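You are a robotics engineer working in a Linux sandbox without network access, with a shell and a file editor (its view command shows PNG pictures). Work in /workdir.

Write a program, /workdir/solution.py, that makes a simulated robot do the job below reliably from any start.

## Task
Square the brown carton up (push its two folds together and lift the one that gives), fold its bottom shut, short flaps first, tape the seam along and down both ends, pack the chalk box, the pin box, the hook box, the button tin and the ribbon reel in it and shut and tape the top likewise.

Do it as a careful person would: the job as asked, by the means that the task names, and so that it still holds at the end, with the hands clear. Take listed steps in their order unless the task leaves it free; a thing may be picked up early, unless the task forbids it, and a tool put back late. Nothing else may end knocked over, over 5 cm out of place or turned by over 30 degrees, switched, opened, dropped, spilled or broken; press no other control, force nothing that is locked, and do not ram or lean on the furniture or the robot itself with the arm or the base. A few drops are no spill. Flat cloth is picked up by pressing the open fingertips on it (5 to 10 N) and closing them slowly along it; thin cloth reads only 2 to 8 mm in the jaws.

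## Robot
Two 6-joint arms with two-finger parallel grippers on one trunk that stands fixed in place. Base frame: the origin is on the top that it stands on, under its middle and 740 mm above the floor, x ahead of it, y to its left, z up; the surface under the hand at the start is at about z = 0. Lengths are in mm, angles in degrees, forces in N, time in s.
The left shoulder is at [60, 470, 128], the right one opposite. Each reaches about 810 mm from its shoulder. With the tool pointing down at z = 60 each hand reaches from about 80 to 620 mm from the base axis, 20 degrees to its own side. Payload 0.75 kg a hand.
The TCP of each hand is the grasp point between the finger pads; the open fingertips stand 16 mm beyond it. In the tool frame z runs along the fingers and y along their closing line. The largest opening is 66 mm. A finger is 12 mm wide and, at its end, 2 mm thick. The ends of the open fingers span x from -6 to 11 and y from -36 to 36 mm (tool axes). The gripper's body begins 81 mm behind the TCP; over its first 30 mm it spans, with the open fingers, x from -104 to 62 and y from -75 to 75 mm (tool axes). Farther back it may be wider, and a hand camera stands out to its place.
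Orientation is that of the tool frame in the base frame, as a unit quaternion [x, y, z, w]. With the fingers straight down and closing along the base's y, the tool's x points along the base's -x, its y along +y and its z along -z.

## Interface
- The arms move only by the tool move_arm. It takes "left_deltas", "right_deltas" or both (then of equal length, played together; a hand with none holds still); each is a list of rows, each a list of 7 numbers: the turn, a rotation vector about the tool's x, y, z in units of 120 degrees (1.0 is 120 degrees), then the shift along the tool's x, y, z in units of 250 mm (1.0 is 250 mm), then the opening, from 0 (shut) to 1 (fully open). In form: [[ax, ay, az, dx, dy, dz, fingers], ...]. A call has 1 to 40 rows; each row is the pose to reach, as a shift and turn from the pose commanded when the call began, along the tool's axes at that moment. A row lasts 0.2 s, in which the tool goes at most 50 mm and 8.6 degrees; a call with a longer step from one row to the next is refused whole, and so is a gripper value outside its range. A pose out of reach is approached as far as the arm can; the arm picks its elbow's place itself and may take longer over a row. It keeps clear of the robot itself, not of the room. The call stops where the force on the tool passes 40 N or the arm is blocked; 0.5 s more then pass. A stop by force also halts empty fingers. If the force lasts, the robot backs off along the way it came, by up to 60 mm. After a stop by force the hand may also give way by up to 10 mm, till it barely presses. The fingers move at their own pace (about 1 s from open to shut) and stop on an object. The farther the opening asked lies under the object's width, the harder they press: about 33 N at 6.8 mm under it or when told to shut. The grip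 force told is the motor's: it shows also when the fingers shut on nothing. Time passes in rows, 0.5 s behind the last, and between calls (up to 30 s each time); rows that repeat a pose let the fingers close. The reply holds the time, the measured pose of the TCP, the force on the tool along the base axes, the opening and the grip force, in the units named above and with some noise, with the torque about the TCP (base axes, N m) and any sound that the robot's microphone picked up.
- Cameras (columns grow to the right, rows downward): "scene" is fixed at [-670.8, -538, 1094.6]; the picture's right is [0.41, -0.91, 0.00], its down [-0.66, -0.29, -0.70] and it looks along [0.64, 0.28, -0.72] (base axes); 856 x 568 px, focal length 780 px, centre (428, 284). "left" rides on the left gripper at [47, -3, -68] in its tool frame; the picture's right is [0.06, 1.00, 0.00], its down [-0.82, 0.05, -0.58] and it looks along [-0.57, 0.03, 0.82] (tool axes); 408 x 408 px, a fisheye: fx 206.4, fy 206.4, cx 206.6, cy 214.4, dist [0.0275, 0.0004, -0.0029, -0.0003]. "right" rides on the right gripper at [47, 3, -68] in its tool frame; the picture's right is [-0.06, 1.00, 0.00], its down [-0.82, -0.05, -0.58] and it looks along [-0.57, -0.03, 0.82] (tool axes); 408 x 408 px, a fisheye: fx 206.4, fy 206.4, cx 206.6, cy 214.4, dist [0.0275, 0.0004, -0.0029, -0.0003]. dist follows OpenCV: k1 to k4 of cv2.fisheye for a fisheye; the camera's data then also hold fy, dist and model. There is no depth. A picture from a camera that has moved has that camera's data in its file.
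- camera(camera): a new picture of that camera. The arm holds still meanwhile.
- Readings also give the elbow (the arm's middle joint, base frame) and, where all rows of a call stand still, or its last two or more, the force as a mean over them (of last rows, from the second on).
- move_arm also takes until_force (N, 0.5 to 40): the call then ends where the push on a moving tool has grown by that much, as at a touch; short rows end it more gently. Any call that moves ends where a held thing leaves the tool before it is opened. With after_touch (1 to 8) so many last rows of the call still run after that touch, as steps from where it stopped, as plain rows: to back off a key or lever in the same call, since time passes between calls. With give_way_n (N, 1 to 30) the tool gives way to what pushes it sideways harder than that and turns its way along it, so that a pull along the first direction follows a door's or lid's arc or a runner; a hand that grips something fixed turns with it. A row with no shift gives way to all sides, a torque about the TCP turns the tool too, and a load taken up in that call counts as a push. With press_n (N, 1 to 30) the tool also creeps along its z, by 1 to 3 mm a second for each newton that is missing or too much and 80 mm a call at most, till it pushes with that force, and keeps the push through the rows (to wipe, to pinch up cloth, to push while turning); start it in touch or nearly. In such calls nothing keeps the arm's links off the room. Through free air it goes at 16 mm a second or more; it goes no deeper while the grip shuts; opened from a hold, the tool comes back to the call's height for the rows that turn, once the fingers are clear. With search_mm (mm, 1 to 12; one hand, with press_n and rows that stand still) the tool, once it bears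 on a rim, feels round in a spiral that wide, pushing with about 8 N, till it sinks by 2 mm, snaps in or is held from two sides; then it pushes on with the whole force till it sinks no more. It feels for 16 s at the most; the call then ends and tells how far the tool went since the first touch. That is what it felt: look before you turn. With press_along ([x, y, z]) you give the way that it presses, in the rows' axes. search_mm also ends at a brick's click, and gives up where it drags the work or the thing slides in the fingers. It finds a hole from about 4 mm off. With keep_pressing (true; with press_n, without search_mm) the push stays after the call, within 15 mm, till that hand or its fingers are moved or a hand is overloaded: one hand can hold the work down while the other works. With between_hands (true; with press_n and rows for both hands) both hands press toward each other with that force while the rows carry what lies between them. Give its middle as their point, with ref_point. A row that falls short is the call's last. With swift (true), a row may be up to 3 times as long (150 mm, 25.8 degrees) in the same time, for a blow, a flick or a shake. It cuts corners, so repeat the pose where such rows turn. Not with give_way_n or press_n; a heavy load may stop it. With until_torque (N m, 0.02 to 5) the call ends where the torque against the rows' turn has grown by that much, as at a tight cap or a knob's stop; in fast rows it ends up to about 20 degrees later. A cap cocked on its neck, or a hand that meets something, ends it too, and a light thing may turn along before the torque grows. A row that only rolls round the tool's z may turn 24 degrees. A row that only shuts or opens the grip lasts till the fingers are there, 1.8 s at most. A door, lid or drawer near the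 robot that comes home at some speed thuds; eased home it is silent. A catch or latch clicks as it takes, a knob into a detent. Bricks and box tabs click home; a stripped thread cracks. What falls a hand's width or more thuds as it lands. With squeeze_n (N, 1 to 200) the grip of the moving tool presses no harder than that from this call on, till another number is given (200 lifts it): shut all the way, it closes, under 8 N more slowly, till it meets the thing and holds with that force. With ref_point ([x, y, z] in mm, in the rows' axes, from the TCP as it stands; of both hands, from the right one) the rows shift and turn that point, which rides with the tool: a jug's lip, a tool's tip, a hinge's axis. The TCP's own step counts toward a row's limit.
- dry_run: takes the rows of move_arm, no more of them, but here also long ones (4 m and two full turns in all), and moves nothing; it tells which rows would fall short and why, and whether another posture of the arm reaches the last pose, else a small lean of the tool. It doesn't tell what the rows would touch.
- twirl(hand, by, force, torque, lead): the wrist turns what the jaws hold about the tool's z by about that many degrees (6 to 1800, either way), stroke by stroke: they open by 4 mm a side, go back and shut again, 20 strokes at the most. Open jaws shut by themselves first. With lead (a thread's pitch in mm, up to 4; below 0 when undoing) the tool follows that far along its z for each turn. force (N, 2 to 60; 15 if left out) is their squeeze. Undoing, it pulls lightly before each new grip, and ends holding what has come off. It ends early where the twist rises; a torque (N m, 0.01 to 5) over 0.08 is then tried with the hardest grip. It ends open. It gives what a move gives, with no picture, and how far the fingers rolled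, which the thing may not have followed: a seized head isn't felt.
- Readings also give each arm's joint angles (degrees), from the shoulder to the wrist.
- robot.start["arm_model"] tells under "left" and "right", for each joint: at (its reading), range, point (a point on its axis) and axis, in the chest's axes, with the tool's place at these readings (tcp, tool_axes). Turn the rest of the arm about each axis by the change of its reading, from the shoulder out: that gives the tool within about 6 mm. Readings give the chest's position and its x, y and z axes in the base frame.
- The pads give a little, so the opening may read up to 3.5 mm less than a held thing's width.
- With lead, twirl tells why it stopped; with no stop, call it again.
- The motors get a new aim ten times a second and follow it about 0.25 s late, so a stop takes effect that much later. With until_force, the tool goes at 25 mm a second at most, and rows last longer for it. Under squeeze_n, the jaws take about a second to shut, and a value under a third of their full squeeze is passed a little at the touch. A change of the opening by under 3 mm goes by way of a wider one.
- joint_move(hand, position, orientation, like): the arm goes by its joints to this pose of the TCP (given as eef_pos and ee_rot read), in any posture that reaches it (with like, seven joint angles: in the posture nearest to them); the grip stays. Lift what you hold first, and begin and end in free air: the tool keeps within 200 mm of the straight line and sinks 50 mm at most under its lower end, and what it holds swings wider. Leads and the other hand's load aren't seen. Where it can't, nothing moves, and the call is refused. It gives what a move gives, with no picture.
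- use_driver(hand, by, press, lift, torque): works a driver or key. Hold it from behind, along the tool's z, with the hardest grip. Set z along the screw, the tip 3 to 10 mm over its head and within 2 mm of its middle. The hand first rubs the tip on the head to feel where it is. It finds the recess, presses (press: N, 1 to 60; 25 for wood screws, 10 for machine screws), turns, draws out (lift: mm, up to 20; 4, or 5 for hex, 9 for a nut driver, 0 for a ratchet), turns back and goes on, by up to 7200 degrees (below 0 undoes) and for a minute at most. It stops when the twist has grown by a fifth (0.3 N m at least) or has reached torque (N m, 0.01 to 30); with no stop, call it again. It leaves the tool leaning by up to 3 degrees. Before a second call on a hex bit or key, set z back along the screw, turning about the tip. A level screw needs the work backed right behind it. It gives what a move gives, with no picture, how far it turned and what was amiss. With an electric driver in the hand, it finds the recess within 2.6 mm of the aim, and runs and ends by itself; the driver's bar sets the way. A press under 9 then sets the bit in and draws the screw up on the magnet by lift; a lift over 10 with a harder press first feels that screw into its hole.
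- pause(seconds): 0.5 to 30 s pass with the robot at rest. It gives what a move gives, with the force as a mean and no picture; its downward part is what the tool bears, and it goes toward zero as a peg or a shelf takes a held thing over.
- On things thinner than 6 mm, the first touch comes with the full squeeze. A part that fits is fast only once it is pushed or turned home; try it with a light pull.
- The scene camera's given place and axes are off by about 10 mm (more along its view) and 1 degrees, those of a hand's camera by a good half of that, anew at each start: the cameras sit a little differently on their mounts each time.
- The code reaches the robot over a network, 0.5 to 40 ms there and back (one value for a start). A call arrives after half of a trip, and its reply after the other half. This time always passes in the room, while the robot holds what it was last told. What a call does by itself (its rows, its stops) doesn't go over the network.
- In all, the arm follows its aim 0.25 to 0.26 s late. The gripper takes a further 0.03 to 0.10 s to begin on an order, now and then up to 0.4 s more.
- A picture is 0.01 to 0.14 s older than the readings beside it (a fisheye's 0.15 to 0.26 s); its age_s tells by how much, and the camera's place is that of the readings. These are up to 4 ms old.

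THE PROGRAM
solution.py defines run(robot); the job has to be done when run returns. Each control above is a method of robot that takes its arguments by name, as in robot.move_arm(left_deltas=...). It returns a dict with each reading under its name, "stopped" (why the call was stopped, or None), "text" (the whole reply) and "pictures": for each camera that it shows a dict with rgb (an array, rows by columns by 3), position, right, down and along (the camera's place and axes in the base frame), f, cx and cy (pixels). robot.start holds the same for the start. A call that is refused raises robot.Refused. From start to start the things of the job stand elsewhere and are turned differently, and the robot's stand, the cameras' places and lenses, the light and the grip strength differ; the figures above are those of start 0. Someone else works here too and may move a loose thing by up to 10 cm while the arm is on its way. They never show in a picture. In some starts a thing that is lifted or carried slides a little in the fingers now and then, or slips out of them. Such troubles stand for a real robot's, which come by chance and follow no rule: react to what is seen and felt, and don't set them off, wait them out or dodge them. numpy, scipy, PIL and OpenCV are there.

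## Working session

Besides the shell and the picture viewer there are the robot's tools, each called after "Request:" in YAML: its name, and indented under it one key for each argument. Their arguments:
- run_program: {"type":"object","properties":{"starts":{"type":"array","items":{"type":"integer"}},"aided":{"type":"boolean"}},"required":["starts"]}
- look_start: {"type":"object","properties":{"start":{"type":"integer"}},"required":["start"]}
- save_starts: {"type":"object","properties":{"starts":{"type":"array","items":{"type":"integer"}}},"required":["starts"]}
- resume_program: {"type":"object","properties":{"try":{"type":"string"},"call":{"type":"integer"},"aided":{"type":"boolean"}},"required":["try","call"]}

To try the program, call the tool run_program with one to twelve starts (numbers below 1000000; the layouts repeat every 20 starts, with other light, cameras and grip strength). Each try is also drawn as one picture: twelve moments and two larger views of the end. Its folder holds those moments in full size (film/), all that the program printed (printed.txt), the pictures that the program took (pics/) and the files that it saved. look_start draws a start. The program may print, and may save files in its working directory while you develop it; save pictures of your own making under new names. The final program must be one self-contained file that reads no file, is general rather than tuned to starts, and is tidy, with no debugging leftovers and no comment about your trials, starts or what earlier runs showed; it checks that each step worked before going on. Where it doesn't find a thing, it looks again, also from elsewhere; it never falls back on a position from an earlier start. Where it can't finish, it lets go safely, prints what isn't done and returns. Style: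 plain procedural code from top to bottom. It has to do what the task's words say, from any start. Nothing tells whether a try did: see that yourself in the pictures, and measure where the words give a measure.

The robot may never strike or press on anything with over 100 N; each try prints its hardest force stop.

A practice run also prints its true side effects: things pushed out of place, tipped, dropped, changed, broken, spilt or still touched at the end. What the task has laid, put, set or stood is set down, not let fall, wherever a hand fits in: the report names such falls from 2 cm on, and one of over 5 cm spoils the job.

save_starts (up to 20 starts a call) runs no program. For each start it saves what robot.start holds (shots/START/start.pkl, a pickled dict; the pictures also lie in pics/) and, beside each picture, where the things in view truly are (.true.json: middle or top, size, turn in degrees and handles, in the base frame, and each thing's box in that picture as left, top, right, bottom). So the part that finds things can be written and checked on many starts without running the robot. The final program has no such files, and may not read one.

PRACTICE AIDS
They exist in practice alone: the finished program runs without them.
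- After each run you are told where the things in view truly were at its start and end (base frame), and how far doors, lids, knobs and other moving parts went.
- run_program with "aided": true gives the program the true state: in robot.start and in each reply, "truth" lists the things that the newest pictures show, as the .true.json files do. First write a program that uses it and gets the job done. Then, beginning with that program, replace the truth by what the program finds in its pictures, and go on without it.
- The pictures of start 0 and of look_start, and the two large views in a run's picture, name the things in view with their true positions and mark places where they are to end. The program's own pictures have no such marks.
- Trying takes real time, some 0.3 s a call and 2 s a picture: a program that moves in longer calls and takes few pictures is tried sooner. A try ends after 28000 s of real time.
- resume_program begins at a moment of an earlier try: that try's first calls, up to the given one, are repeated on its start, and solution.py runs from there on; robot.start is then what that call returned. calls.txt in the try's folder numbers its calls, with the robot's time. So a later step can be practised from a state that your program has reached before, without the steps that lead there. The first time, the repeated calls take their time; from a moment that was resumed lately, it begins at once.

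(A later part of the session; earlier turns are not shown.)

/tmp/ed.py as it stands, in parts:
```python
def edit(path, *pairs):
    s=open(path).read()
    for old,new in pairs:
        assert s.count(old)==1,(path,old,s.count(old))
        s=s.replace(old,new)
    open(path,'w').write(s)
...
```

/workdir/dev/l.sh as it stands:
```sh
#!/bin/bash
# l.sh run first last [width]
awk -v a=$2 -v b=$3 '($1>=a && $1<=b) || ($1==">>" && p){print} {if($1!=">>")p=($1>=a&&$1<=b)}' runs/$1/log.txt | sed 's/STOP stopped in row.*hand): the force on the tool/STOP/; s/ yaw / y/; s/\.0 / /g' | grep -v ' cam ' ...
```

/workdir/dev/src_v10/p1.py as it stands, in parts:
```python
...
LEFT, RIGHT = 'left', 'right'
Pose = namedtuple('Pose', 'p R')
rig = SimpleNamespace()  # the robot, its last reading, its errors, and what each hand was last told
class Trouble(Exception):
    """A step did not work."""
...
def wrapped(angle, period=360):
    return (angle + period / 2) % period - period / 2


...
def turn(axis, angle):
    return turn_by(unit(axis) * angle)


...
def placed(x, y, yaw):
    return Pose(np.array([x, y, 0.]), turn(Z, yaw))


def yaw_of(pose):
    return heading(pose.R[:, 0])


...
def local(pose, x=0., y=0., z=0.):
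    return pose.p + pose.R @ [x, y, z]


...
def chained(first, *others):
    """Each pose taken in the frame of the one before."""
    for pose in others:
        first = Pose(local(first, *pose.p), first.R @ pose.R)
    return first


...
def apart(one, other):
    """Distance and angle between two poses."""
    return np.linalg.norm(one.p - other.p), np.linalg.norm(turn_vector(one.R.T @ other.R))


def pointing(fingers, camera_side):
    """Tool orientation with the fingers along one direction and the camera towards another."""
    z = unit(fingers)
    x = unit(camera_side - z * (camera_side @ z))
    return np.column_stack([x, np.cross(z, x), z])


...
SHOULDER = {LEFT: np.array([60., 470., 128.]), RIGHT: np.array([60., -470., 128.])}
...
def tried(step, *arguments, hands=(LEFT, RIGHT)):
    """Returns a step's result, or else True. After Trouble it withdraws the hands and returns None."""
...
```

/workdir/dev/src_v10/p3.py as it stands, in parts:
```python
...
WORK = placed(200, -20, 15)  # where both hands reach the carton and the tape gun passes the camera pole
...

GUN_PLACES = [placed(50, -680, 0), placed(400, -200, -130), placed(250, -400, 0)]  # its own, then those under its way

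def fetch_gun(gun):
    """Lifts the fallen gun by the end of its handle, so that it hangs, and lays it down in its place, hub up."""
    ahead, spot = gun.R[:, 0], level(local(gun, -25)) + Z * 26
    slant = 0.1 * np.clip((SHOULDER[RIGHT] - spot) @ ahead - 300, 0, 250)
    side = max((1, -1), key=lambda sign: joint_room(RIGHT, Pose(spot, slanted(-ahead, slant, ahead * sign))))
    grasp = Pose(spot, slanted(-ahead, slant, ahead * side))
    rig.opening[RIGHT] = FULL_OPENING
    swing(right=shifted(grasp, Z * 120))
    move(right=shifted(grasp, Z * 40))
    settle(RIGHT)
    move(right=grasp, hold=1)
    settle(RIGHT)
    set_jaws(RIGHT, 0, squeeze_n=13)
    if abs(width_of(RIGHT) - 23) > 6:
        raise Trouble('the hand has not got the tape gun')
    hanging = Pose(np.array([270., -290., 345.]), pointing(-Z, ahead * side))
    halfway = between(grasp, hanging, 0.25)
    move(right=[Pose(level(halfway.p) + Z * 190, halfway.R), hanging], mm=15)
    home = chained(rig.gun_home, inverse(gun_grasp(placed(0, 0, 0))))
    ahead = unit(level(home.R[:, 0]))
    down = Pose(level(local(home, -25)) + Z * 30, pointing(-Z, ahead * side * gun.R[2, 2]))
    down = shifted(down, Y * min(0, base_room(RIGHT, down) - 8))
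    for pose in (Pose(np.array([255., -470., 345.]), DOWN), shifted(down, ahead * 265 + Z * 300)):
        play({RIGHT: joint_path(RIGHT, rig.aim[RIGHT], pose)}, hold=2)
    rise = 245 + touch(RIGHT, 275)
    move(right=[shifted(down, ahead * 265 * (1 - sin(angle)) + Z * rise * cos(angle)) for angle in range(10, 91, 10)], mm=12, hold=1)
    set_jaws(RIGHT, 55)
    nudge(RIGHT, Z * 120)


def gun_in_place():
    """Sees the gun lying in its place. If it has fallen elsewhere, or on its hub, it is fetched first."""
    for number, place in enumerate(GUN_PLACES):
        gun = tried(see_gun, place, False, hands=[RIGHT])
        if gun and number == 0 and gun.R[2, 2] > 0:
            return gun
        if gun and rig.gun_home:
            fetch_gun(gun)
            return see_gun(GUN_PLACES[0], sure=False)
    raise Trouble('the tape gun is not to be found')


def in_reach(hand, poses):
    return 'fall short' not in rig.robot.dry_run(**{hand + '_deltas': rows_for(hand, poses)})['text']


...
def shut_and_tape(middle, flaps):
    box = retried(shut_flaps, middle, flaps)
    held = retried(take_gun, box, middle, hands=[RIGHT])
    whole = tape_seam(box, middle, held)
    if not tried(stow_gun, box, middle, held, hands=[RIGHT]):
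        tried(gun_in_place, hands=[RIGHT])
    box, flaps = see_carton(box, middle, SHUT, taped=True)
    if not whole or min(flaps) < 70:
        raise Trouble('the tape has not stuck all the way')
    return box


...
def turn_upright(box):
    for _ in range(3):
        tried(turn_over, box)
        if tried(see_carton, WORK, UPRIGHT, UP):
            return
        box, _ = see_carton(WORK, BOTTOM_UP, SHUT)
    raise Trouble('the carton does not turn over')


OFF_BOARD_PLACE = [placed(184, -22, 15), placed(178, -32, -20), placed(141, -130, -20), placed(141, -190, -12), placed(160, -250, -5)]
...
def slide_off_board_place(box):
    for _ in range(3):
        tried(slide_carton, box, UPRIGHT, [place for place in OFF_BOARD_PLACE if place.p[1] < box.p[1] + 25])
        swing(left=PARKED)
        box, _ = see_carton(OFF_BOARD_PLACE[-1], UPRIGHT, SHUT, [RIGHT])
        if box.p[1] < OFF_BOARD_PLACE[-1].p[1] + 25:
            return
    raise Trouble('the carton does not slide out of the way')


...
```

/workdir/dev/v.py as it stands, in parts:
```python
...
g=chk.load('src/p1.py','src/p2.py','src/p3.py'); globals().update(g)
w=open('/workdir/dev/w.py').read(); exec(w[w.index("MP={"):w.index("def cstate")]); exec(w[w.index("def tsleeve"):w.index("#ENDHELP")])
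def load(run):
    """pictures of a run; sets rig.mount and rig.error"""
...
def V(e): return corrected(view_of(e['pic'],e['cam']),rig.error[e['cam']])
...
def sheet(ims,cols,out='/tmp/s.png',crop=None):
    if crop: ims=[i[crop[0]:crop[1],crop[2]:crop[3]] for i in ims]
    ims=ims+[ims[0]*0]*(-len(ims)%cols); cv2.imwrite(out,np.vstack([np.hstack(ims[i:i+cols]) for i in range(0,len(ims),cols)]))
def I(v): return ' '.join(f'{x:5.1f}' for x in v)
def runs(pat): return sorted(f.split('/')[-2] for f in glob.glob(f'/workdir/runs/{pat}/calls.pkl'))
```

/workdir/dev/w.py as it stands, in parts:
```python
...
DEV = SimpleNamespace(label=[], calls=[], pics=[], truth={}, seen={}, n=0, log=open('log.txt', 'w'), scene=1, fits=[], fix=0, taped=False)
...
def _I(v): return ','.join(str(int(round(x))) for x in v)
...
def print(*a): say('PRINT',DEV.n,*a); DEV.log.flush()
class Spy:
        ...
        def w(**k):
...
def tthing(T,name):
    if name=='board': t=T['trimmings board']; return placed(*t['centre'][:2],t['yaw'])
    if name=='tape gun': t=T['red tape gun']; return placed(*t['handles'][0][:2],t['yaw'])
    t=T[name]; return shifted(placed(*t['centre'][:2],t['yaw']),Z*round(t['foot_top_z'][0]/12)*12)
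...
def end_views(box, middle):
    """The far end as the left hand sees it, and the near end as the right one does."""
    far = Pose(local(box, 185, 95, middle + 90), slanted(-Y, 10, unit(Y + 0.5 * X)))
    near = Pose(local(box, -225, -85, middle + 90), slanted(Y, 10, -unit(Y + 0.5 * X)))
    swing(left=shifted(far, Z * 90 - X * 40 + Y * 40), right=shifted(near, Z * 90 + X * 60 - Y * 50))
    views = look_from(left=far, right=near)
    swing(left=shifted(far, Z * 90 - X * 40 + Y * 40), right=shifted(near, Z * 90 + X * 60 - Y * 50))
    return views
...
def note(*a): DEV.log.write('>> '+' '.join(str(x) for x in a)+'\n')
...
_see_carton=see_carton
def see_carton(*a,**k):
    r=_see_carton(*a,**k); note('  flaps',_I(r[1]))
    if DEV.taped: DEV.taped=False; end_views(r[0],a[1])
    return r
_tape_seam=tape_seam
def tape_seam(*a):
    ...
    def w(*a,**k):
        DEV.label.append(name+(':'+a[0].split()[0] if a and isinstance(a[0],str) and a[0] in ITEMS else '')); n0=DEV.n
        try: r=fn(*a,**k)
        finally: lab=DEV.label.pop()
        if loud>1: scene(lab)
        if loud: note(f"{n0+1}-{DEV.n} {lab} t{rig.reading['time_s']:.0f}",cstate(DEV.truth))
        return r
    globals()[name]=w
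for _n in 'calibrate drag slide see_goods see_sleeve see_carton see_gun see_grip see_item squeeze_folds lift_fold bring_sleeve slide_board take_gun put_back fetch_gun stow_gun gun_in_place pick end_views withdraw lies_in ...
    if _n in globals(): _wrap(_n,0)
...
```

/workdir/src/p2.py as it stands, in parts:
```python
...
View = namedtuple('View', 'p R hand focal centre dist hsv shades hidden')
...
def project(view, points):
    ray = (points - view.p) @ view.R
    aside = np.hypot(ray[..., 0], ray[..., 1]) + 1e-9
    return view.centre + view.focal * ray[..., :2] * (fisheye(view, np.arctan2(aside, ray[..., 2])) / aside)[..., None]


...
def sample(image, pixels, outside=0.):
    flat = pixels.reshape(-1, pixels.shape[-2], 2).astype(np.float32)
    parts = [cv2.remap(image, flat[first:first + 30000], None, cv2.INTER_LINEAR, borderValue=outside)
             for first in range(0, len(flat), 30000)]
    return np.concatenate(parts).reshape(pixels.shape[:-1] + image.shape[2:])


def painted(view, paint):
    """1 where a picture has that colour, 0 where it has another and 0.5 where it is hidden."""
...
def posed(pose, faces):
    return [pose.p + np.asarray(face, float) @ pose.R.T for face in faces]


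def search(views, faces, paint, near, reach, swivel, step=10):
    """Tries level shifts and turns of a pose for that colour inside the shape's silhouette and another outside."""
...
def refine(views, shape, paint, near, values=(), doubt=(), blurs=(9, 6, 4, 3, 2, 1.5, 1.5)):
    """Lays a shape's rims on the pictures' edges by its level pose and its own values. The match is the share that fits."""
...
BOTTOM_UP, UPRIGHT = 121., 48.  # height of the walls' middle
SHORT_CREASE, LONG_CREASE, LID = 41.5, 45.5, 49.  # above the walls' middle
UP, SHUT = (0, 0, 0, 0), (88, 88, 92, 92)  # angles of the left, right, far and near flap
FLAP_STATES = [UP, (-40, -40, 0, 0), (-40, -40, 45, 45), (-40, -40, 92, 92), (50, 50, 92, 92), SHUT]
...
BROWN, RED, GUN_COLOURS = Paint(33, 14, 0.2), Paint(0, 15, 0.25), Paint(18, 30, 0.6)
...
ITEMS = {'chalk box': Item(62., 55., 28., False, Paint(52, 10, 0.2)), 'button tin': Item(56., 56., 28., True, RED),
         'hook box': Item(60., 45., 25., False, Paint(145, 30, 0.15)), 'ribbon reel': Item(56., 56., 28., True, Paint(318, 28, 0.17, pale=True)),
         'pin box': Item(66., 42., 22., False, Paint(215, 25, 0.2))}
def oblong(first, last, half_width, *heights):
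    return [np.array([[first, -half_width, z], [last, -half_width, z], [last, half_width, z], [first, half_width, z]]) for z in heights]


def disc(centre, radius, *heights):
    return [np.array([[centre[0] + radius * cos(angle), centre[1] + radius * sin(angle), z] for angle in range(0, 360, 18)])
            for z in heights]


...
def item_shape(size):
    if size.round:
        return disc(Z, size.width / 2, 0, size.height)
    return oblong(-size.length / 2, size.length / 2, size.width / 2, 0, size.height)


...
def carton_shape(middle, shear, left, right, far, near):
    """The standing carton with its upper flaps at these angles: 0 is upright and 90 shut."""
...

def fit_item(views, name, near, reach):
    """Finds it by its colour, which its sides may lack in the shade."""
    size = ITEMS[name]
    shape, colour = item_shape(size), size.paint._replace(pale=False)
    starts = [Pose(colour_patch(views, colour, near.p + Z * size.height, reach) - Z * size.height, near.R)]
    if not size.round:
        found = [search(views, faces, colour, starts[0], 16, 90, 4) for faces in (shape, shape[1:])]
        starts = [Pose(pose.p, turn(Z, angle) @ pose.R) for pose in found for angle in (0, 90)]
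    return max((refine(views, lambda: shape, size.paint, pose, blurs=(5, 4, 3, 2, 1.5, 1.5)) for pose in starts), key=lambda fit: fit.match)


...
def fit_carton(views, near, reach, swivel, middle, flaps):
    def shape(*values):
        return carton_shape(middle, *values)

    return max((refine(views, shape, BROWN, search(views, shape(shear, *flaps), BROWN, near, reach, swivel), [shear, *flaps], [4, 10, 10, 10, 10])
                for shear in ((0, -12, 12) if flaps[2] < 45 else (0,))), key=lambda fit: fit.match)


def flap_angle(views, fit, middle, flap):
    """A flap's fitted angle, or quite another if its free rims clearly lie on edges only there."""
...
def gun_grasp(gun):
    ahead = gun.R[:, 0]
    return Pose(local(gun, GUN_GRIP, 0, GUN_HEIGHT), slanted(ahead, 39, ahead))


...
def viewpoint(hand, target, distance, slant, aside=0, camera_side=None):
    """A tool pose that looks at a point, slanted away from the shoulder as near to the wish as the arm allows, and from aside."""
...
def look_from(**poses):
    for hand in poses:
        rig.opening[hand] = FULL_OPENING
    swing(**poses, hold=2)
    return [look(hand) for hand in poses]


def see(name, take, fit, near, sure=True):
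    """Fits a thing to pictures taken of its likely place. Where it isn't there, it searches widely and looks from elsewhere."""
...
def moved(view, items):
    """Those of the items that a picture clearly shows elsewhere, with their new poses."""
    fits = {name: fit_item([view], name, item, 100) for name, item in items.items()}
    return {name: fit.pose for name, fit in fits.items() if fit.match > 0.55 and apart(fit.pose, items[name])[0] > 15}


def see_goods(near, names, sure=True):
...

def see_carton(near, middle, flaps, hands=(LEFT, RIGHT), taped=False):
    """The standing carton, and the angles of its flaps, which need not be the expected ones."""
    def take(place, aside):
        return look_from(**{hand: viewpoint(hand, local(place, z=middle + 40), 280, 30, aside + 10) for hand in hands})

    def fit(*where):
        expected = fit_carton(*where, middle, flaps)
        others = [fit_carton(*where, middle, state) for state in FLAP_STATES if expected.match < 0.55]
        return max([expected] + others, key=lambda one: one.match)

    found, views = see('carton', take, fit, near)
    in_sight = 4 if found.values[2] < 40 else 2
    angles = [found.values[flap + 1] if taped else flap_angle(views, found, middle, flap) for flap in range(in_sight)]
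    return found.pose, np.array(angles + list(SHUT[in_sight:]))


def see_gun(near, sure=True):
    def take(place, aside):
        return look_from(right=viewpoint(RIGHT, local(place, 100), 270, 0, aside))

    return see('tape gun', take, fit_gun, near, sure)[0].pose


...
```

```bash
cd /workdir && export OMP_NUM_THREADS=1 && cat > /tmp/b.py <<'E'
import sys; sys.path.insert(0,'/workdir/dev')
from v import *
D=pickle.load(open('/tmp/tp.pkl','rb'))
def mk(d): return View(**dict(d,hsv=d['hsv'].astype(np.float32),shades=d['shades'].astype(np.float32),hidden=d['hidden'].astype(np.float32)))
def taped_shape(mid,shear=0):
    f=carton_shape(mid,shear,90,90,92,92)
    return f[0::2]+oblong(-113,113,78,mid+LID-2)+oblong(-113,113,24,mid+LID-1)
for run,n,vs,P,mid,ang in D:
    vs=[mk(d) for d in vs]; P=Pose(*P)
    f=refine(vs,lambda *v:carton_shape(mid,*v),BROWN,P,[0,*SHUT],[4,10,10,10,10])
    g=refine(vs,lambda s:taped_shape(mid,s),BROWN,P,[0],[4])
    h=refine(vs,lambda *v:carton_shape(mid,*v),BROWN,P,[0,50,50,92,92],[4,10,10,10,10])
    a=np.linspace(-95,95,11)
    def sat(v,b): return sample(v.hsv[...,1],project(v,np.array([[local(g.pose,x,b+db,mid+LID) for db in (-8,0,8)] for x in a]))).mean(axis=1)
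    gain=np.max([sat(v,0)-(sat(v,48)+sat(v,-48))/2 for v in vs],axis=0)
    print(run[9:],n,f'shut {f.match:.2f} {f.values[1]:.0f} {f.values[2]:.0f} taped {g.match:.2f} {apart(g.pose,P)[0]:.0f} open {h.match:.2f} {h.values[1]:.0f} {h.values[2]:.0f} gain {gain.min():.2f} {np.median(gain):.2f}')
E
time timeout 300 python3 /tmp/b.py
```

```text
172 321 shut 0.73 83 84 taped 0.86 5 open 0.68 73 48 gain 0.26 0.41
172 683 shut 0.72 80 84 taped 0.89 5 open 0.76 73 72 gain 0.33 0.38
173 344 shut 0.58 83 84 taped 0.73 2 open 0.59 74 48 gain 0.28 0.41
173 722 shut 0.59 81 84 taped 0.73 2 open 0.62 74 71 gain 0.37 0.40
175 330 shut 0.70 87 87 taped 0.74 2 open 0.66 57 49 gain 0.17 0.40
175 720 shut 0.64 76 87 taped 0.68 2 open 0.65 76 72 gain 0.30 0.40
176 358 shut 0.67 84 86 taped 0.79 1 open 0.65 74 56 gain 0.34 0.42
176 738 shut 0.76 75 81 taped 0.82 0 open 0.76 75 72 gain 0.38 0.41
177 369 shut 0.53 86 85 taped 0.64 2 open 0.55 71 49 gain 0.33 0.43
177 492 shut 0.57 84 85 taped 0.65 1 open 0.53 71 48 gain 0.34 0.43
177 903 shut 0.46 80 83 taped 0.64 2 open 0.54 73 70 gain 0.38 0.41
178 307 shut 0.63 84 84 taped 0.82 2 open 0.66 72 47 gain 0.25 0.41
178 688 shut 0.65 79 80 taped 0.76 3 open 0.68 73 70 gain 0.33 0.40
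179 356 shut 0.63 86 88 taped 0.77 2 open 0.60 51 48 gain 0.36 0.42
179 735 shut 0.64 75 81 taped 0.70 3 open 0.67 75 70 gain 0.40 0.43
180 383 shut 0.60 81 83 taped 0.59 3 open 0.52 71 69 gain 0.31 0.40
180 760 shut 0.51 79 82 taped 0.61 5 open 0.54 70 71 gain 0.34 0.38
181 346 shut 0.61 82 84 taped 0.69 9 open 0.58 55 82 gain 0.33 0.42
181 722 shut 0.63 82 80 taped 0.75 9 open 0.64 73 70 gain 0.37 0.41
182 356 shut 0.67 79 83 taped 0.82 2 open 0.68 73 49 gain 0.29 0.43
182 730 shut 0.73 82 79 taped 0.85 2 open 0.77 73 72 gain 0.34 0.40
183 377 shut 0.59 84 85 taped 0.73 2 open 0.58 55 46 gain 0.31 0.42
183 800 shut 0.76 74 84 taped 0.86 2 open 0.74 73 70 gain 0.36 0.41
160 378 shut 0.54 79 80 taped 0.55 5 open 0.50 72 70 gain 0.33 0.42
160 785 shut 0.54 81 81 taped 0.59 4 open 0.55 72 71 gain 0.37 0.41
161 367 shut 0.61 82 83 taped 0.76 8 open 0.58 71 71 gain 0.23 0.38
161 788 shut 0.63 83 83 taped 0.78 9 open 0.65 73 71 gain 0.32 0.38
162 358 shut 0.69 82 83 taped 0.79 2 open 0.69 72 73 gain 0.29 0.42
162 734 shut 0.70 84 81 taped 0.83 2 open 0.74 73 71 gain 0.37 0.42
163 326 shut 0.64 84 84 taped 0.80 2 open 0.67 73 48 gain 0.31 0.40
163 682 shut 0.74 74 84 taped 0.83 2 open 0.73 74 71 gain 0.34 0.38
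164 378 shut 0.67 82 83 taped 0.77 4 open 0.60 72 56 gain 0.28 0.42
164 789 shut 0.66 78 81 taped 0.77 4 open 0.68 74 71 gain 0.36 0.41
166 374 shut 0.57 81 83 taped 0.69 3 open 0.53 71 48 gain 0.14 0.40
166 825 shut 0.52 81 82 taped 0.71 3 open 0.55 72 72 gain 0.28 0.40
167 311 shut 0.62 82 82 taped 0.74 3 open 0.63 56 49 gain 0.22 0.41
167 676 shut 0.71 82 80 taped 0.79 3 open 0.70 73 71 gain 0.30 0.41
168 384 shut 0.72 79 85 taped 0.81 6 open 0.72 72 73 gain 0.21 0.42
168 790 shut 0.67 86 87 taped 0.81 6 open 0.66 74 47 gain 0.32 0.42
169 345 shut 0.59 80 86 taped 0.66 2 open 0.49 71 49 gain 0.14 0.41
169 772 shut 0.62 80 85 taped 0.71 2 open 0.58 72 72 gain 0.28 0.38
170 326 shut 0.60 86 86 taped 0.70 3 open 0.59 54 49 gain 0.32 0.42
170 712 shut 0.64 74 85 taped 0.64 2 open 0.67 74 71 gain 0.36 0.39
171 330 shut 0.67 80 84 taped 0.82 3 open 0.64 72 47 gain 0.29 0.42
171 706 shut 0.72 80 78 taped 0.82 5 open 0.75 73 71 gain 0.34 0.42
real	0m19.957s
user	0m18.293s
sys	0m0.368s
```

```bash
cd /workdir && export OMP_NUM_THREADS=1 && cat > /tmp/a.py <<'E'
import sys; sys.path.insert(0,'/workdir/dev')
from v import *
ims=[]
for run in runs('071*'):
    E=load(run); S=[e for e in E if e['cam']=='scene']
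    if not S: continue
    im=S[0]['pic']['rgb'][:,:,::-1][60:480,330:850].copy(); cv2.putText(im,run[9:],(5,25),0,0.9,(0,0,255),2); ims.append(cv2.resize(im,None,fx=0.75,fy=0.75))
sheet(ims,4)
E
python3 /tmp/a.py; grep -hE '>> (gun|case|PRINT|home|!)' runs/071*/log.txt | cut -c4-90 | tr '\n' '|' | sed 's/|case/\ncase/g' | cut -c1-330
```

```text
case 1|!63  None heard: thud|gun 381,-129,34 c 287,-140,42 177.0 normal [-34.0, 118.0]|PRINT 80 Setback: the hand has not got the tape gun.|PRINT 93 Setback: the tape gun is not to be seen.|gun 381,-129,34 c 287,-141,42 178.0 normal [-33.0, 116.0]|home 84,-664,-2 1
case 1|!63  None heard: thud, thud|gun 265,-305,32 c 198,-238,38 146.0 flipped [-2.0, 78.0]|gun 68,-666,29 c 163,-673,29 -15.0 normal [0.0, 58.0]|home 94,-661,-2 -9
case 1|!76  None heard: thud|gun 377,-111,32 c 325,-189,49 -124.0 normal [-64.0, 163.0]|PRINT 93 Setback: the hand has not got the tape gun.|PRINT 106 Setback: the tape gun is not to be seen.|home 79,-666,-1 -3
case 0|!49  None heard: thud|gun 415,-49,35 c 349,-117,35 -145.0 normal [-13.0, 83.0]|PRINT 60 Setback: a place is out of reach.|PRINT 73 Setback: the tape gun is not to be seen.|gun 415,-49,35 c 349,-117,35 -145.0 normal [-13.0, 83.0]|home 62,-685,-2 14|!42 take_gun stopped in row 10 (right hand): the held thing left the tool; 
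case 0|!62  None heard: thud|gun 420,-250,74 c 326,-241,61 175.0 flipped [-8.0, 131.0]|PRINT 79 Setback: the hand has not got the tape gun.|PRINT 92 Setback: the tape gun is not to be seen.|home 74,-670,-1 -18
case 1|!49  None heard: thud|gun 411,-321,21 c 317,-332,27 -163.0 flipped [-13.0, 68.0]|gun -1,-665,29 c 94,-657,29 -6.0 normal [0.0, 58.0]|home -8,-661,-2 3
case 3|gun 224,-322,43 c 141,-278,60 152.0 normal [-53.0, 173.0]|!81 fetch_gun stopped in row 1 (right hand): the force on the tool passed its limit at |PRINT 81 Setback: stopped in row 1 (right hand): the force on the tool passed its limit|PRINT 94 Setback: the tape gun is not to be seen.|home 22,-667,-1 0
case 0|!49  None heard: thud|gun 387,-120,32 c 324,-189,49 -133.0 normal [-64.0, 163.0]|PRINT 66 Setback: the hand has not got the tape gun.|PRINT 79 Setback: the tape gun is not to be seen.|home 73,-703,-1 1
case 1|!49  None heard: thud|gun 348,-343,27 c 308,-256,30 126.0 flipped [-12.0, 72.0]|gun 33,-680,29 c 126,-664,29 -1.0 normal [0.0, 58.0]|home 47,-681,-2 0
case 0|!49  None heard: thud|gun 433,-180,138 c 369,-221,82 -152.0 normal [-48.0, 211.0]|gun 44,-705,29 c 128,-662,29 16.0 normal [0.0, 58.0]|home 42,-702,-2 21
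case 0|!49  None heard: thud|gun 435,-187,69 c 354,-237,60 -148.0 flipped [-16.0, 136.0]|!68 fetch_gun None the right upper arm leant on something, up to 19 N|!69 fetch_gun None the right upper arm leant on something, up to 17 N|!73 fetch_gun None heard: thud|PRINT 84 Setback: the tape gun is not to be seen.|home 98,-658,-2 7
case 1|!49  None heard: thud|gun 388,-328,89 c 299,-299,74 162.0 flipped [8.0, 139.0]|!73 fetch_gun None heard: thud|PRINT 84 Setback: the tape gun is not to be seen.|home 93,-669,-1 13|
```

View /tmp/s.png

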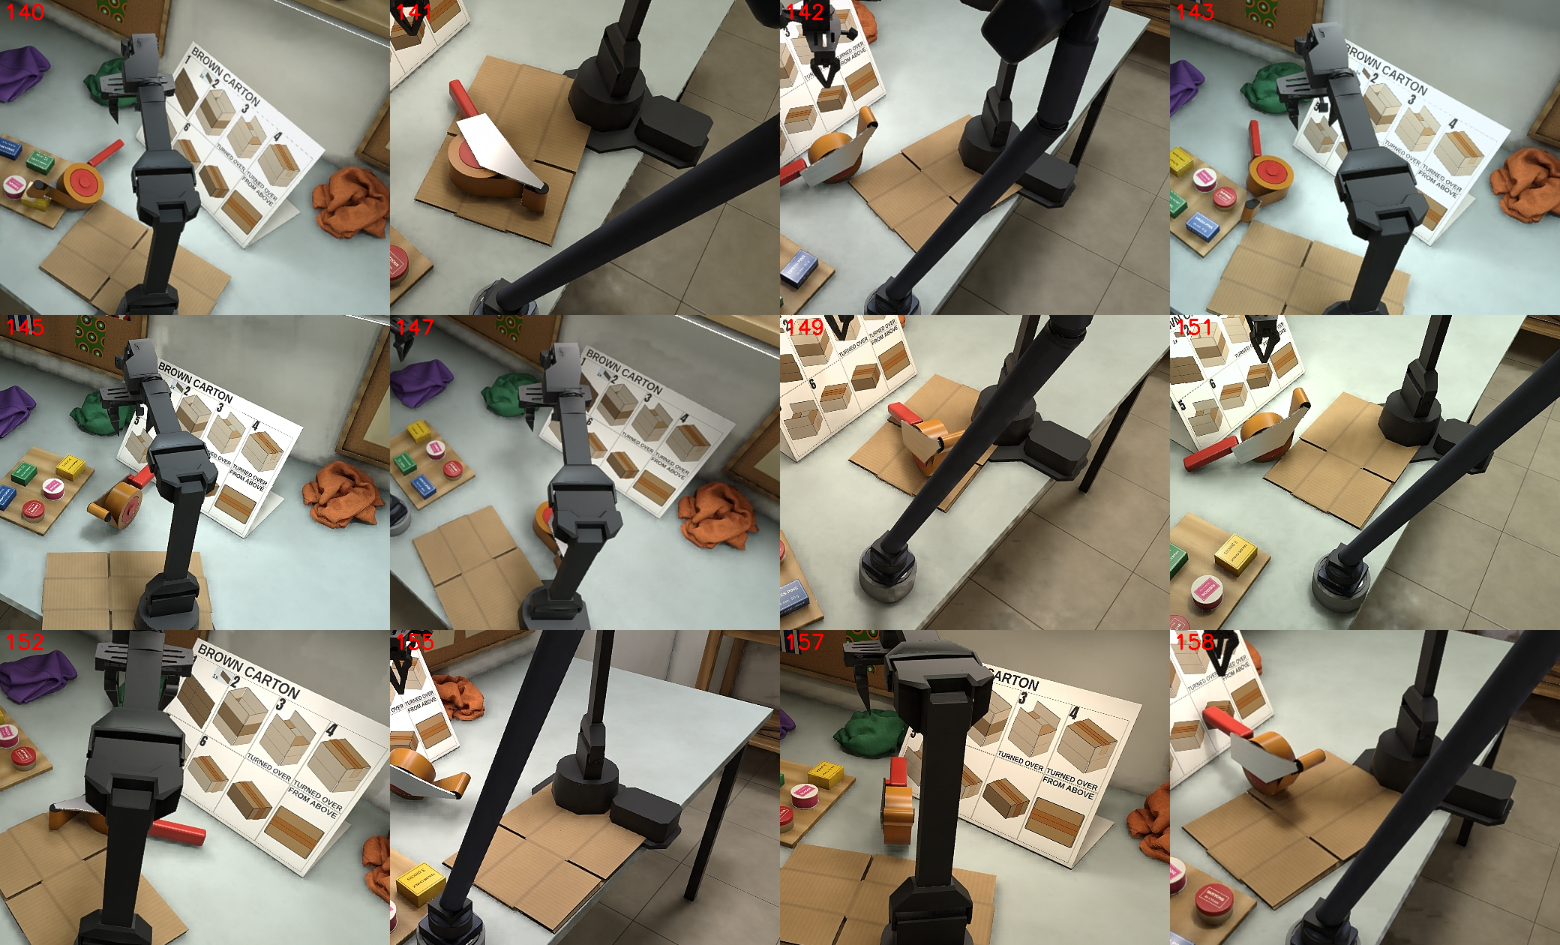

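```bash
cd /workdir && export OMP_NUM_THREADS=1 && for s in 140 142 145 157 158; do echo $s; grep fetch_gun runs/071_start$s/log.txt | cut -d'|' -f1 | sed 's/fetch_gun //' | tail -n +4 | head -7 | tr '\n' ';'; echo; done
cat > dev/gun10.py <<'E'
import sys; sys.path.insert(0,'/workdir/dev')
from v import *
def fit_handle(views, near, reach, swivel):
    def shape(height, slope):
        return posed(Pose(Z * height, turn(Y, slope)), oblong(-60, 57, 12, -10, 10))
    near = placed(*near.p[:2], yaw_of(near))
    fit = max((refine(views, shape, RED, search(views, shape(height, 0), RED, near, reach, 90), [height, 0], [30, 20])
               for height in (35, 70, 120)), key=lambda fit: fit.match)
    ends = [chained(fit.pose, Pose(Z * fit.values[0], turn(Y, fit.values[1]) @ turn(Z, angle))) for angle in (0, 180)]
    roll = lambda pose: np.mean([sample(painted(view, GUN_COLOURS), project(view, *disc(local(pose, 115), 20, 70))) for view in views])
    return fit._replace(pose=max(ends, key=roll)), [roll(e) for e in ends]
for run in runs('071*')[int(sys.argv[1])::2]:
    E=load(run); S=[e for e in E if e['cam']=='right' and not e['label']][:3]; T=[e for e in E if e['cam']=='scene'][0]['truth'].get('red tape gun') or S[1]['truth']['red tape gun']
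    H=np.array(T['handles'][0]); d=np.array(T['centre'])-H
    for pair in ((0,1),(1,2)):
        t0=time.time(); f,r=fit_handle([V(S[i]) for i in pair],placed(330,-230,0),150,90)
        print(run[9:],pair,f'm{f.match:.2f} err',I(f.pose.p-H),f"z {H[2]:.0f} yaw err {wrapped(yaw_of(f.pose)-T['yaw']):.0f} slope {np.degrees(np.arcsin(f.pose.R[2,0])):.0f} ends {r[0]:.2f} {r[1]:.2f} {time.time()-t0:.1f}s",flush=True)
E
(timeout 200 python3 dev/gun10.py 0 > /tmp/o1.txt & timeout 200 python3 dev/gun10.py 1 > /tmp/o2.txt; wait); sort /tmp/o1.txt /tmp/o2.txt
```

```text
140
78 t112 r 407,-131,25 e 1,-1,-41 F 1,1,2 w58 ;79 t113 r 406,-131,25 e 0,0,0 F 0,0,0 w58 ;80 t117 r 406,-131,23 e 0,-1,-3 F 1,1,1 w29 ;
142
91 t132 r 390,-91,26 e -1,0,-40 F 0,1,1 w58 ;92 t133 r 390,-91,23 e 0,0,-2 F 0,-1,1 w58 ;93 t135 r 390,-92,22 e -1,-1,-4 F -2,-3,3 w33 ;
145
77 t117 r 445,-249,25 e 0,3,-41 F -1,1,5 w58 ;78 t118 r 444,-251,22 e -1,-1,-3 F 0,1,4 w58 ;79 t122 r 442,-252,20 e -3,0,-6 F -1,1,2 w30 ;
157
64 t89 r 455,-173,27 e -1,1,-39 F 0,1,2 w58 ;65 t90 r 454,-174,24 e 0,-1,-3 F -1,-1,2 w58 ;66 t94 r 454,-175,22 e -2,-1,-4 F -2,-1,0 w25 ;67 t100 r 273,-290,334 e -183,-116,308 F 0,1,-6 w25 ;68 t102 r 259,-471,343 e -11,-181,-2 F 13,0,4 w26 ;>> !68 None the right upper arm leant on something, up to 19 N;69 t104 r 337,-631,323 e 82,-161,-22 F -2,0,-6 w26 ;
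158
64 t92 r 413,-335,25 e 1,0,-41 F -1,0,4 w58 ;65 t93 r 411,-337,24 e -2,-1,-2 F 0,0,1 w58 ;66 t97 r 410,-337,23 e -2,-2,-3 F 1,1,1 w22 ;67 t102 r 274,-290,333 e -138,45,307 F -1,0,-6 w22 ;68 t105 r 259,-472,342 e -11,-182,-3 F 2,0,-2 w22 ;69 t107 r 326,-615,324 e 71,-145,-21 F -2,1,-7 w22 ;70 t109 r 331,-619,298 e 4,-3,-32 F -2,1,-6 w22 ;
140 (0, 1) m0.65 err   1.1  -5.0  -4.8 z 34 yaw err -2 slope 2 ends 0.16 0.62 3.6s
140 (1, 2) m0.71 err  -0.3  -5.0  -3.0 z 34 yaw err -2 slope -7 ends 0.41 0.71 3.1s
141 (0, 1) m0.61 err  13.5  -2.7  -1.7 z 32 yaw err 180 slope -7 ends 0.00 0.00 3.4s
141 (1, 2) m0.73 err  19.8  -1.0 -27.3 z 32 yaw err 179 slope 1 ends 0.00 0.00 2.9s
142 (0, 1) m0.57 err  -7.0  -8.3  22.0 z 32 yaw err 3 slope 23 ends 0.00 0.62 3.2s
142 (1, 2) m0.51 err  -5.1 -11.3  18.6 z 32 yaw err 1 slope 19 ends 0.00 0.72 3.0s
143 (0, 1) m0.26 err -127.8 -102.3  91.1 z 35 yaw err -49 slope 9 ends 0.00 0.03 3.6s
143 (1, 2) m0.28 err -58.2 -73.6   5.7 z 35 yaw err -137 slope -1 ends 0.00 0.00 2.7s
145 (0, 1) m0.73 err -24.2  -1.4  46.6 z 74 yaw err 0 slope 17 ends 0.37 0.89 3.1s
145 (1, 2) m0.67 err -12.8  -2.6  17.3 z 74 yaw err -1 slope -3 ends 0.42 0.93 2.9s
147 (0, 1) m0.62 err  10.2  -5.1  -9.5 z 21 yaw err 178 slope -11 ends 0.19 0.00 3.1s
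147 (1, 2) m0.56 err  14.2  -0.4 -13.0 z 21 yaw err 180 slope -16 ends 0.33 0.00 3.3s
149 (0, 1) m0.62 err  -0.5   1.4 -10.4 z 43 yaw err 0 slope 10 ends 0.08 0.51 3.2s
149 (1, 2) m0.63 err -13.0   4.2  41.6 z 43 yaw err 1 slope 23 ends 0.00 0.93 3.3s
151 (0, 1) m0.58 err   1.7  -6.2   9.1 z 32 yaw err 1 slope 19 ends 0.00 0.76 3.6s
151 (1, 2) m0.48 err  -4.3 -10.1  25.7 z 32 yaw err 1 slope 23 ends 0.00 0.74 3.1s
152 (0, 1) m0.77 err  17.2  -7.0 -11.4 z 27 yaw err -179 slope -13 ends 0.00 0.00 3.1s
152 (1, 2) m0.82 err  15.5   0.1 -21.6 z 27 yaw err 179 slope 1 ends 0.00 0.00 3.1s
155 (0, 1) m0.56 err -27.9 -21.4  47.3 z 138 yaw err 178 slope -6 ends 0.87 0.84 3.0s
155 (1, 2) m0.60 err -12.9 -16.3  12.3 z 138 yaw err -1 slope -27 ends 0.61 0.96 2.9s
157 (0, 1) m0.64 err -12.0  -3.9  24.4 z 69 yaw err 2 slope 11 ends 0.00 0.80 3.8s
157 (1, 2) m0.57 err  -3.6  -5.0  10.1 z 69 yaw err 0 slope 3 ends 0.03 0.82 2.9s
158 (0, 1) m0.57 err   0.1   1.4 -58.6 z 89 yaw err -0 slope 1 ends 0.25 0.74 3.4s
158 (1, 2) m0.80 err -11.9  -0.8  19.9 z 89 yaw err -0 slope -2 ends 0.50 0.94 3.4s
```

```bash
cd /workdir && dev/l.sh 072_start164 345 378 110 | cut -d'|' -f1; dev/l.sh 072_start164 684 699 110 | cut -d'|' -f1
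```

```text
345 withdraw t559 r 215,-258,487 e 0,0,0 F 0,0,-1 w14 
346 withdraw t560 r 215,-258,506 e 0,0,19 F -1,-1,-2 w14 
347 withdraw t560 r 215,-258,507 e 0,0,-1 F -1,0,-3 w14 
348 see_gun t567 r 153,-679,263 e -62,-420,-245 F 2,-2,1 w66 
350 see_gun t572 r 108,-694,259 e -42,-14,-11 F 0,1,-1 w66 
352 see_gun t576 r 184,-664,262 e 77,35,-3 F -1,1,-2 w66 
354 see_gun t581 r 82,-707,254 e -103,-42,-13 F 1,2,-2 w66 
356 see_gun t586 r 133,-687,264 e 52,22,5 F 0,-2,1 w66 
>> PRINT 357 Setback: the tape gun is not to be seen.
358 withdraw t590 r 133,-687,264 e 0,0,0 F 0,-2,0 w66 
359 withdraw t591 r 133,-685,284 e -1,2,20 F 0,2,-2 w66 
360 withdraw t592 r 133,-685,284 e -1,2,0 F 0,2,-3 w66 
361 see_gun t596 r 333,-277,266 e 200,410,-19 F 0,1,1 w66 
363 see_gun t601 r 438,-230,306 e 102,47,36 F -3,-2,-3 w66 
>>   no truth tape gun m0.86 KeyError('red tape gun')
365 fetch_gun t603 r 475,-52,130 e 38,180,-188 F -3,-3,0 w66 
366 fetch_gun t604 r 477,-52,54 e 1,-6,-92 F 1,0,0 w66 
367 fetch_gun t605 r 475,-49,54 e -2,3,0 F -2,-2,-1 w66 
368 fetch_gun t606 r 476,-45,27 e 0,1,-39 F 0,0,2 w66 
369 fetch_gun t607 r 475,-45,25 e 0,0,-1 F 1,0,1 w66 
370 fetch_gun t612 r 474,-45,21 e -1,1,-5 F 0,0,0 w22 
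371 fetch_gun t618 r 270,-288,334 e -205,-242,308 F 1,2,-6 w22 
372 fetch_gun t622 r 255,-470,337 e -15,-180,-8 F 2,0,-2 w22 
373 fetch_gun t624 r 306,-673,329 e 51,-203,-16 F 3,0,2 w0 
>> !373 gun_in_place/fetch_gun stopped in row 10 (right hand): the held thing left the tool; the commanded pos
>> PRINT 373 Setback: stopped in row 10 (right hand): the held thing left the tool; the commanded pose is now 
374 withdraw t626 r 305,-671,327 e -1,2,-1 F 2,-2,2 w14 
375 withdraw t626 r 302,-669,349 e -4,4,21 F -2,2,-3 w14 
376 withdraw t627 r 302,-669,350 e -4,4,1 F -2,2,-3 w14 
377 see_carton t632 l 209,126,395 e -49,31,135 F -1,0,-2 w66 
684 fetch_gun t1194 r 364,-300,138 e 12,173,-184 F 0,0,1 w66 
685 fetch_gun t1195 r 363,-302,60 e 0,-2,-86 F 1,0,1 w66 
686 fetch_gun t1196 r 361,-301,59 e -2,1,-1 F 0,1,-1 w66 
687 fetch_gun t1197 r 364,-301,26 e 1,-1,-40 F 1,0,2 w66 
688 fetch_gun t1198 r 364,-301,25 e 0,0,0 F 0,0,1 w66 
689 fetch_gun t1202 r 363,-301,24 e 0,-1,-2 F -1,0,3 w22 
690 fetch_gun t1207 r 274,-289,334 e -89,11,308 F 1,0,-5 w22 
691 fetch_gun t1210 r 259,-471,340 e -11,-181,-5 F 1,0,-2 w22 
692 fetch_gun t1213 r 285,-745,321 e 30,-275,-24 F -1,2,-6 w22 
693 fetch_gun t1215 r 286,-749,305 e 1,-3,-25 F -2,2,-6 w22 
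694 fetch_gun t1216 r 287,-749,285 e 1,0,-20 F -1,3,-8 w22 
695 fetch_gun t1224 r 28,-659,46 e -259,89,-239 F -1,-1,1 w27 
696 fetch_gun t1227 r 28,-658,45 e -4,7,15 F 0,-2,1 w55 
697 fetch_gun t1228 r 30,-658,159 e -3,7,129 F 0,0,-2 w55 
698 see_gun t1230 r 148,-680,277 e 116,-15,127 F -1,2,-2 w66 
>>   699 see tape gun err -3,0,0 m0.83 pics 1 val  true 
```

```bash
cd /workdir && export OMP_NUM_THREADS=1 && cat > /tmp/e.py <<'E'
import sys; sys.path.insert(0,'/workdir/dev')
from ed import *
P2,P3='/workdir/src/p2.py','/workdir/src/p3.py'
s=open(P2).read()
old=s[s.index('def see_carton('):s.index('def see_gun(')]
new='''def look_at_carton(middle, hands):
    def take(place, aside):
        return look_from(**{hand: viewpoint(hand, local(place, z=middle + 40), 280, 30, aside + 10) for hand in hands})
    return take


def see_carton(near, middle, flaps, hands=(LEFT, RIGHT)):
    """The standing carton, and the angles of its flaps, which need not be the expected ones."""
    def fit(*where):
        expected = fit_carton(*where, middle, flaps)
        others = [fit_carton(*where, middle, state) for state in FLAP_STATES if expected.match < 0.55]
        return max([expected] + others, key=lambda one: one.match)

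    found, views = see('carton', look_at_carton(middle, hands), fit, near)
    in_sight = 4 if found.values[2] < 40 else 2
    return found.pose, np.array([flap_angle(views, found, middle, flap) for flap in range(in_sight)] + list(SHUT[in_sight:]))


def see_taped(near, middle, hands=(LEFT, RIGHT)):
    """The shut carton, and whether tape shows all along its seam, in a fuller colour than the flaps beside it."""
    def shape(shear):
        return carton_shape(middle, shear, *SHUT)[::2] + oblong(-113, 113, 78, middle + LID - 2) + oblong(-113, 113, 24, middle + LID - 1)

    def fit(views, *where):
        return refine(views, shape, BROWN, search(views, shape(0), BROWN, *where), [0], [4])

    def fullness(view, offsets):
        spots = np.array([[local(found.pose, a, b, middle + LID) for b in offsets] for a in range(-95, 96, 19)])
        return sample(view.hsv[..., 1], project(view, spots)).mean(axis=1)

    found, views = see('carton', look_at_carton(middle, hands), fit, near)
    return found.pose, np.max([fullness(view, (-8, 0, 8)) - fullness(view, (-52, -44, 44, 52)) for view in views], axis=0).min() > 0.05


'''
edit(P2,(old,new),('''    fits = {name: fit_item([view], name, item, 100) for name, item in items.items()}
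    return {name: fit.pose for name, fit in fits.items() if fit.match > 0.55 and apart(fit.pose, items[name])[0] > 15}
''','''    fits = {name: fit_item([view], name, item, 100) for name, item in items.items()}
    return {name: fit.pose for name, fit in fits.items() if fit.match > 0.55 and apart(fit.pose, items[name])[0] > 15
            and fit.match > refine_item([view], name, items[name]).match + 0.2}
'''),('''def fit_item(views, name, near, reach):''','''def refine_item(views, name, near):
    return refine(views, lambda: item_shape(ITEMS[name]), ITEMS[name].paint, near, blurs=(5, 4, 3, 2, 1.5, 1.5))


def fit_item(views, name, near, reach):'''),
('''    return max((refine(views, lambda: shape, size.paint, pose, blurs=(5, 4, 3, 2, 1.5, 1.5)) for pose in starts), key=lambda fit: fit.match)''',
 '''    return max((refine_item(views, name, pose) for pose in starts), key=lambda fit: fit.match)'''))
s=open(P3).read()
old=s[s.index('def gun_in_place('):s.index('def in_reach(')]
new='''def find_gun():
    for place in GUN_PLACES:
        gun = tried(see_gun, place, False, hands=[RIGHT])
        if gun:
            return gun
    raise Trouble('the tape gun is not to be found')


def gun_in_place():
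    """Sees the gun lying in its place. If it has fallen elsewhere, or on its hub, it is fetched first."""
    for attempt in range(3):
        gun = find_gun()
        if not rig.gun_home:
            return gun
        distance, angle = apart(gun_grasp(gun), rig.gun_home)
        if gun.R[2, 2] > 0 and distance < 50 + 20 * attempt and angle < 30 + 5 * attempt:
            return gun
        fetch_gun(gun)
    raise Trouble('the tape gun does not come to lie in its place')


'''
edit(P3,(old,new),('placed(250, -400, 0)]','placed(400, -640, 130)]'),
('''    hanging = Pose(np.array([270., -290., 345.]), pointing(-Z, ahead * side))''',
 '''    hanging = Pose(np.array([270., -290. if spot[1] > SHOULDER[RIGHT][1] else -640., 345.]), pointing(-Z, ahead * side))'''),
('''    box, flaps = see_carton(box, middle, SHUT, taped=True)
    if not whole or min(flaps) < 70:''','''    box, covered = see_taped(box, middle)
    if not whole or not covered:'''),
('box, _ = see_carton(WORK, BOTTOM_UP, SHUT)','box, _ = see_taped(WORK, BOTTOM_UP)'),
('box, _ = see_carton(OFF_BOARD_PLACE[-1], UPRIGHT, SHUT, [RIGHT])','box, _ = see_taped(OFF_BOARD_PLACE[-1], UPRIGHT, [RIGHT])'))
edit('/workdir/dev/w.py',('''    r=_see_carton(*a,**k); note('  flaps',_I(r[1]))
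    if DEV.taped: DEV.taped=False; end_views(r[0],a[1])
    return r
''','''    r=_see_carton(*a,**k); note('  flaps',_I(r[1])); return r
_see_taped=see_taped
def see_taped(*a,**k):
    r=_see_taped(*a,**k); note('covered',r[1])
    if DEV.taped: DEV.taped=False; end_views(r[0],a[1])
    return r
'''),('see_carton see_gun see_grip','see_carton see_taped see_gun see_grip'))
E
python3 /tmp/e.py; cat > /tmp/b.py <<'E'
import sys; sys.path.insert(0,'/workdir/dev')
from v import *
import v as VV
G=see_taped.__globals__
def mk(d): return View(**dict(d,hsv=d['hsv'].astype(np.float32),shades=d['shades'].astype(np.float32),hidden=d['hidden'].astype(np.float32)))
_see=G['see']; M=[]
def see2(*a,**k):
    r=_see(*a,**k); M.append(r[0].match); return r
G['see']=see2
def go(vs,near,mid):
    G['look_from']=lambda **k: vs
    try: P,ok=see_taped(near,mid); return P,ok,M[-1]
    except Trouble: return None,None,0
if sys.argv[1]=='a':
    for run,n,vs,P,mid,ang in pickle.load(open('/tmp/tp.pkl','rb')):
        Q,ok,m=go([mk(d) for d in vs],WORK,mid); print(run[9:],n,ok,f'{m:.2f}',Q and f'{apart(Q,Pose(*P))[0]:.0f}',end=' | ',flush=True)
else:
    for run in runs('075*'):
        E=load(run); e=[e for e in E if 'see_carton' in e['label']][-1]
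        if run.endswith('174'):
            pair=[e for e in E if e['label'].endswith('see_carton') and 395<e['n']<425][:2]; print('open:',[p['n'] for p in pair],go([V(p) for p in pair],WORK,BOTTOM_UP)[1:]); continue
        Q,ok,m=go([V(e)],OFF_BOARD_PLACE[-1],UPRIGHT); print(run[9:],e['n'],e['cam'],ok,f'{m:.2f}',Q and I(Q.p[:2]),flush=True)
        if run.endswith('177'):
            for n in (573,590):
                e=[e for e in E if e['n']==n][0]; T={**[x for x in E if x['n']==n-4][0]['truth'],**e['truth']}
                print('moved',list(moved(V(e),{k:tthing(T,k) for k in list(ITEMS)[1:] if k in T})))
E
(timeout 300 python3 /tmp/b.py a > /tmp/o1.txt 2>&1 & timeout 300 python3 /tmp/b.py b > /tmp/o2.txt 2>&1; wait); cat /tmp/o1.txt; echo; cat /tmp/o2.txt; cat dev/moved.py | head -30
```

```text
172 321 True 0.85 5 | 172 683 True 0.89 5 | 173 344 True 0.73 3 | 173 722 True 0.74 2 | 175 330 True 0.75 2 | 175 720 True 0.68 2 | 176 358 True 0.79 1 | 176 738 True 0.82 0 | 177 369 True 0.64 2 | 177 492 True 0.66 1 | 177 903 True 0.64 2 | 178 307 True 0.82 2 | 178 688 True 0.75 3 | 179 356 True 0.77 2 | 179 735 True 0.70 3 | 180 383 True 0.60 3 | 180 760 True 0.61 5 | 181 346 True 0.70 9 | 181 722 True 0.77 9 | 182 356 True 0.81 2 | 182 730 True 0.86 2 | 183 377 True 0.75 2 | 183 800 True 0.87 2 | 160 378 True 0.55 5 | 160 785 True 0.59 4 | 161 367 True 0.76 8 | 161 788 True 0.78 9 | 162 358 True 0.80 2 | 162 734 True 0.82 2 | 163 326 True 0.80 2 | 163 682 True 0.82 2 | 164 378 True 0.76 4 | 164 789 True 0.78 4 | 166 374 True 0.67 3 | 166 825 True 0.72 3 | 167 311 True 0.75 3 | 167 676 True 0.78 3 | 168 384 True 0.80 6 | 168 790 True 0.80 6 | 169 345 True 0.66 2 | 169 772 True 0.71 2 | 170 326 True 0.71 3 | 170 712 True 0.65 2 | 171 330 True 0.82 3 | 171 706 True 0.82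 5 | 
172 699 right False 0.85 165.3 -247.7
173 738 right True 0.81 163.7 -244.6
open: [403, 404] (np.False_, np.float64(0.5128205273797439))
175 736 right True 0.73 160.6 -245.6
176 754 right True 0.81 160.8 -246.0
177 919 right True 0.79 165.4 -244.2
moved []
moved []
178 704 right True 0.82 162.4 -245.6
179 751 right True 0.79 162.2 -247.3
180 776 right False 0.83 165.4 -244.8
181 738 right True 0.80 164.6 -246.9
182 746 right False 0.79 162.5 -246.5
183 816 right False 0.84 164.6 -245.7
"""when bystanders (leaflet, clothes...) moved"""
import sys,glob,pickle,numpy as np
for d in sorted(glob.glob('/workdir/runs/'+sys.argv[1]+'*/calls.pkl')):
    C=pickle.load(open(d,'rb')); P=pickle.load(open(d.replace('calls','pics'),'rb'))
    ev=sorted([(c['n'],c['label'],c['read'].get('truth',[])) for c in C]+[(p['n'],p['label'],list(p['truth'].values())) for p in P],key=lambda e:e[0])
    last={}; out=[]
    for n,lab,T in ev:
        for t in T:
            k=t['name']
            if k.startswith('brown') or k in('red tape gun','trimmings board','chalk box','pin box','hook box','button tin','ribbon reel'): continue
            p=np.array(t.get('centre') or t.get('top'))
            if k in last and np.linalg.norm(p-last[k][0])>3: out.append(f"{k} {last[k][1]}->{n} {lab} {np.round(p-last[k][0])} yaw {t.get('yaw')}")
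            last[k]=(p,n,lab)
    print(d.split('/')[3],out[:8])
```

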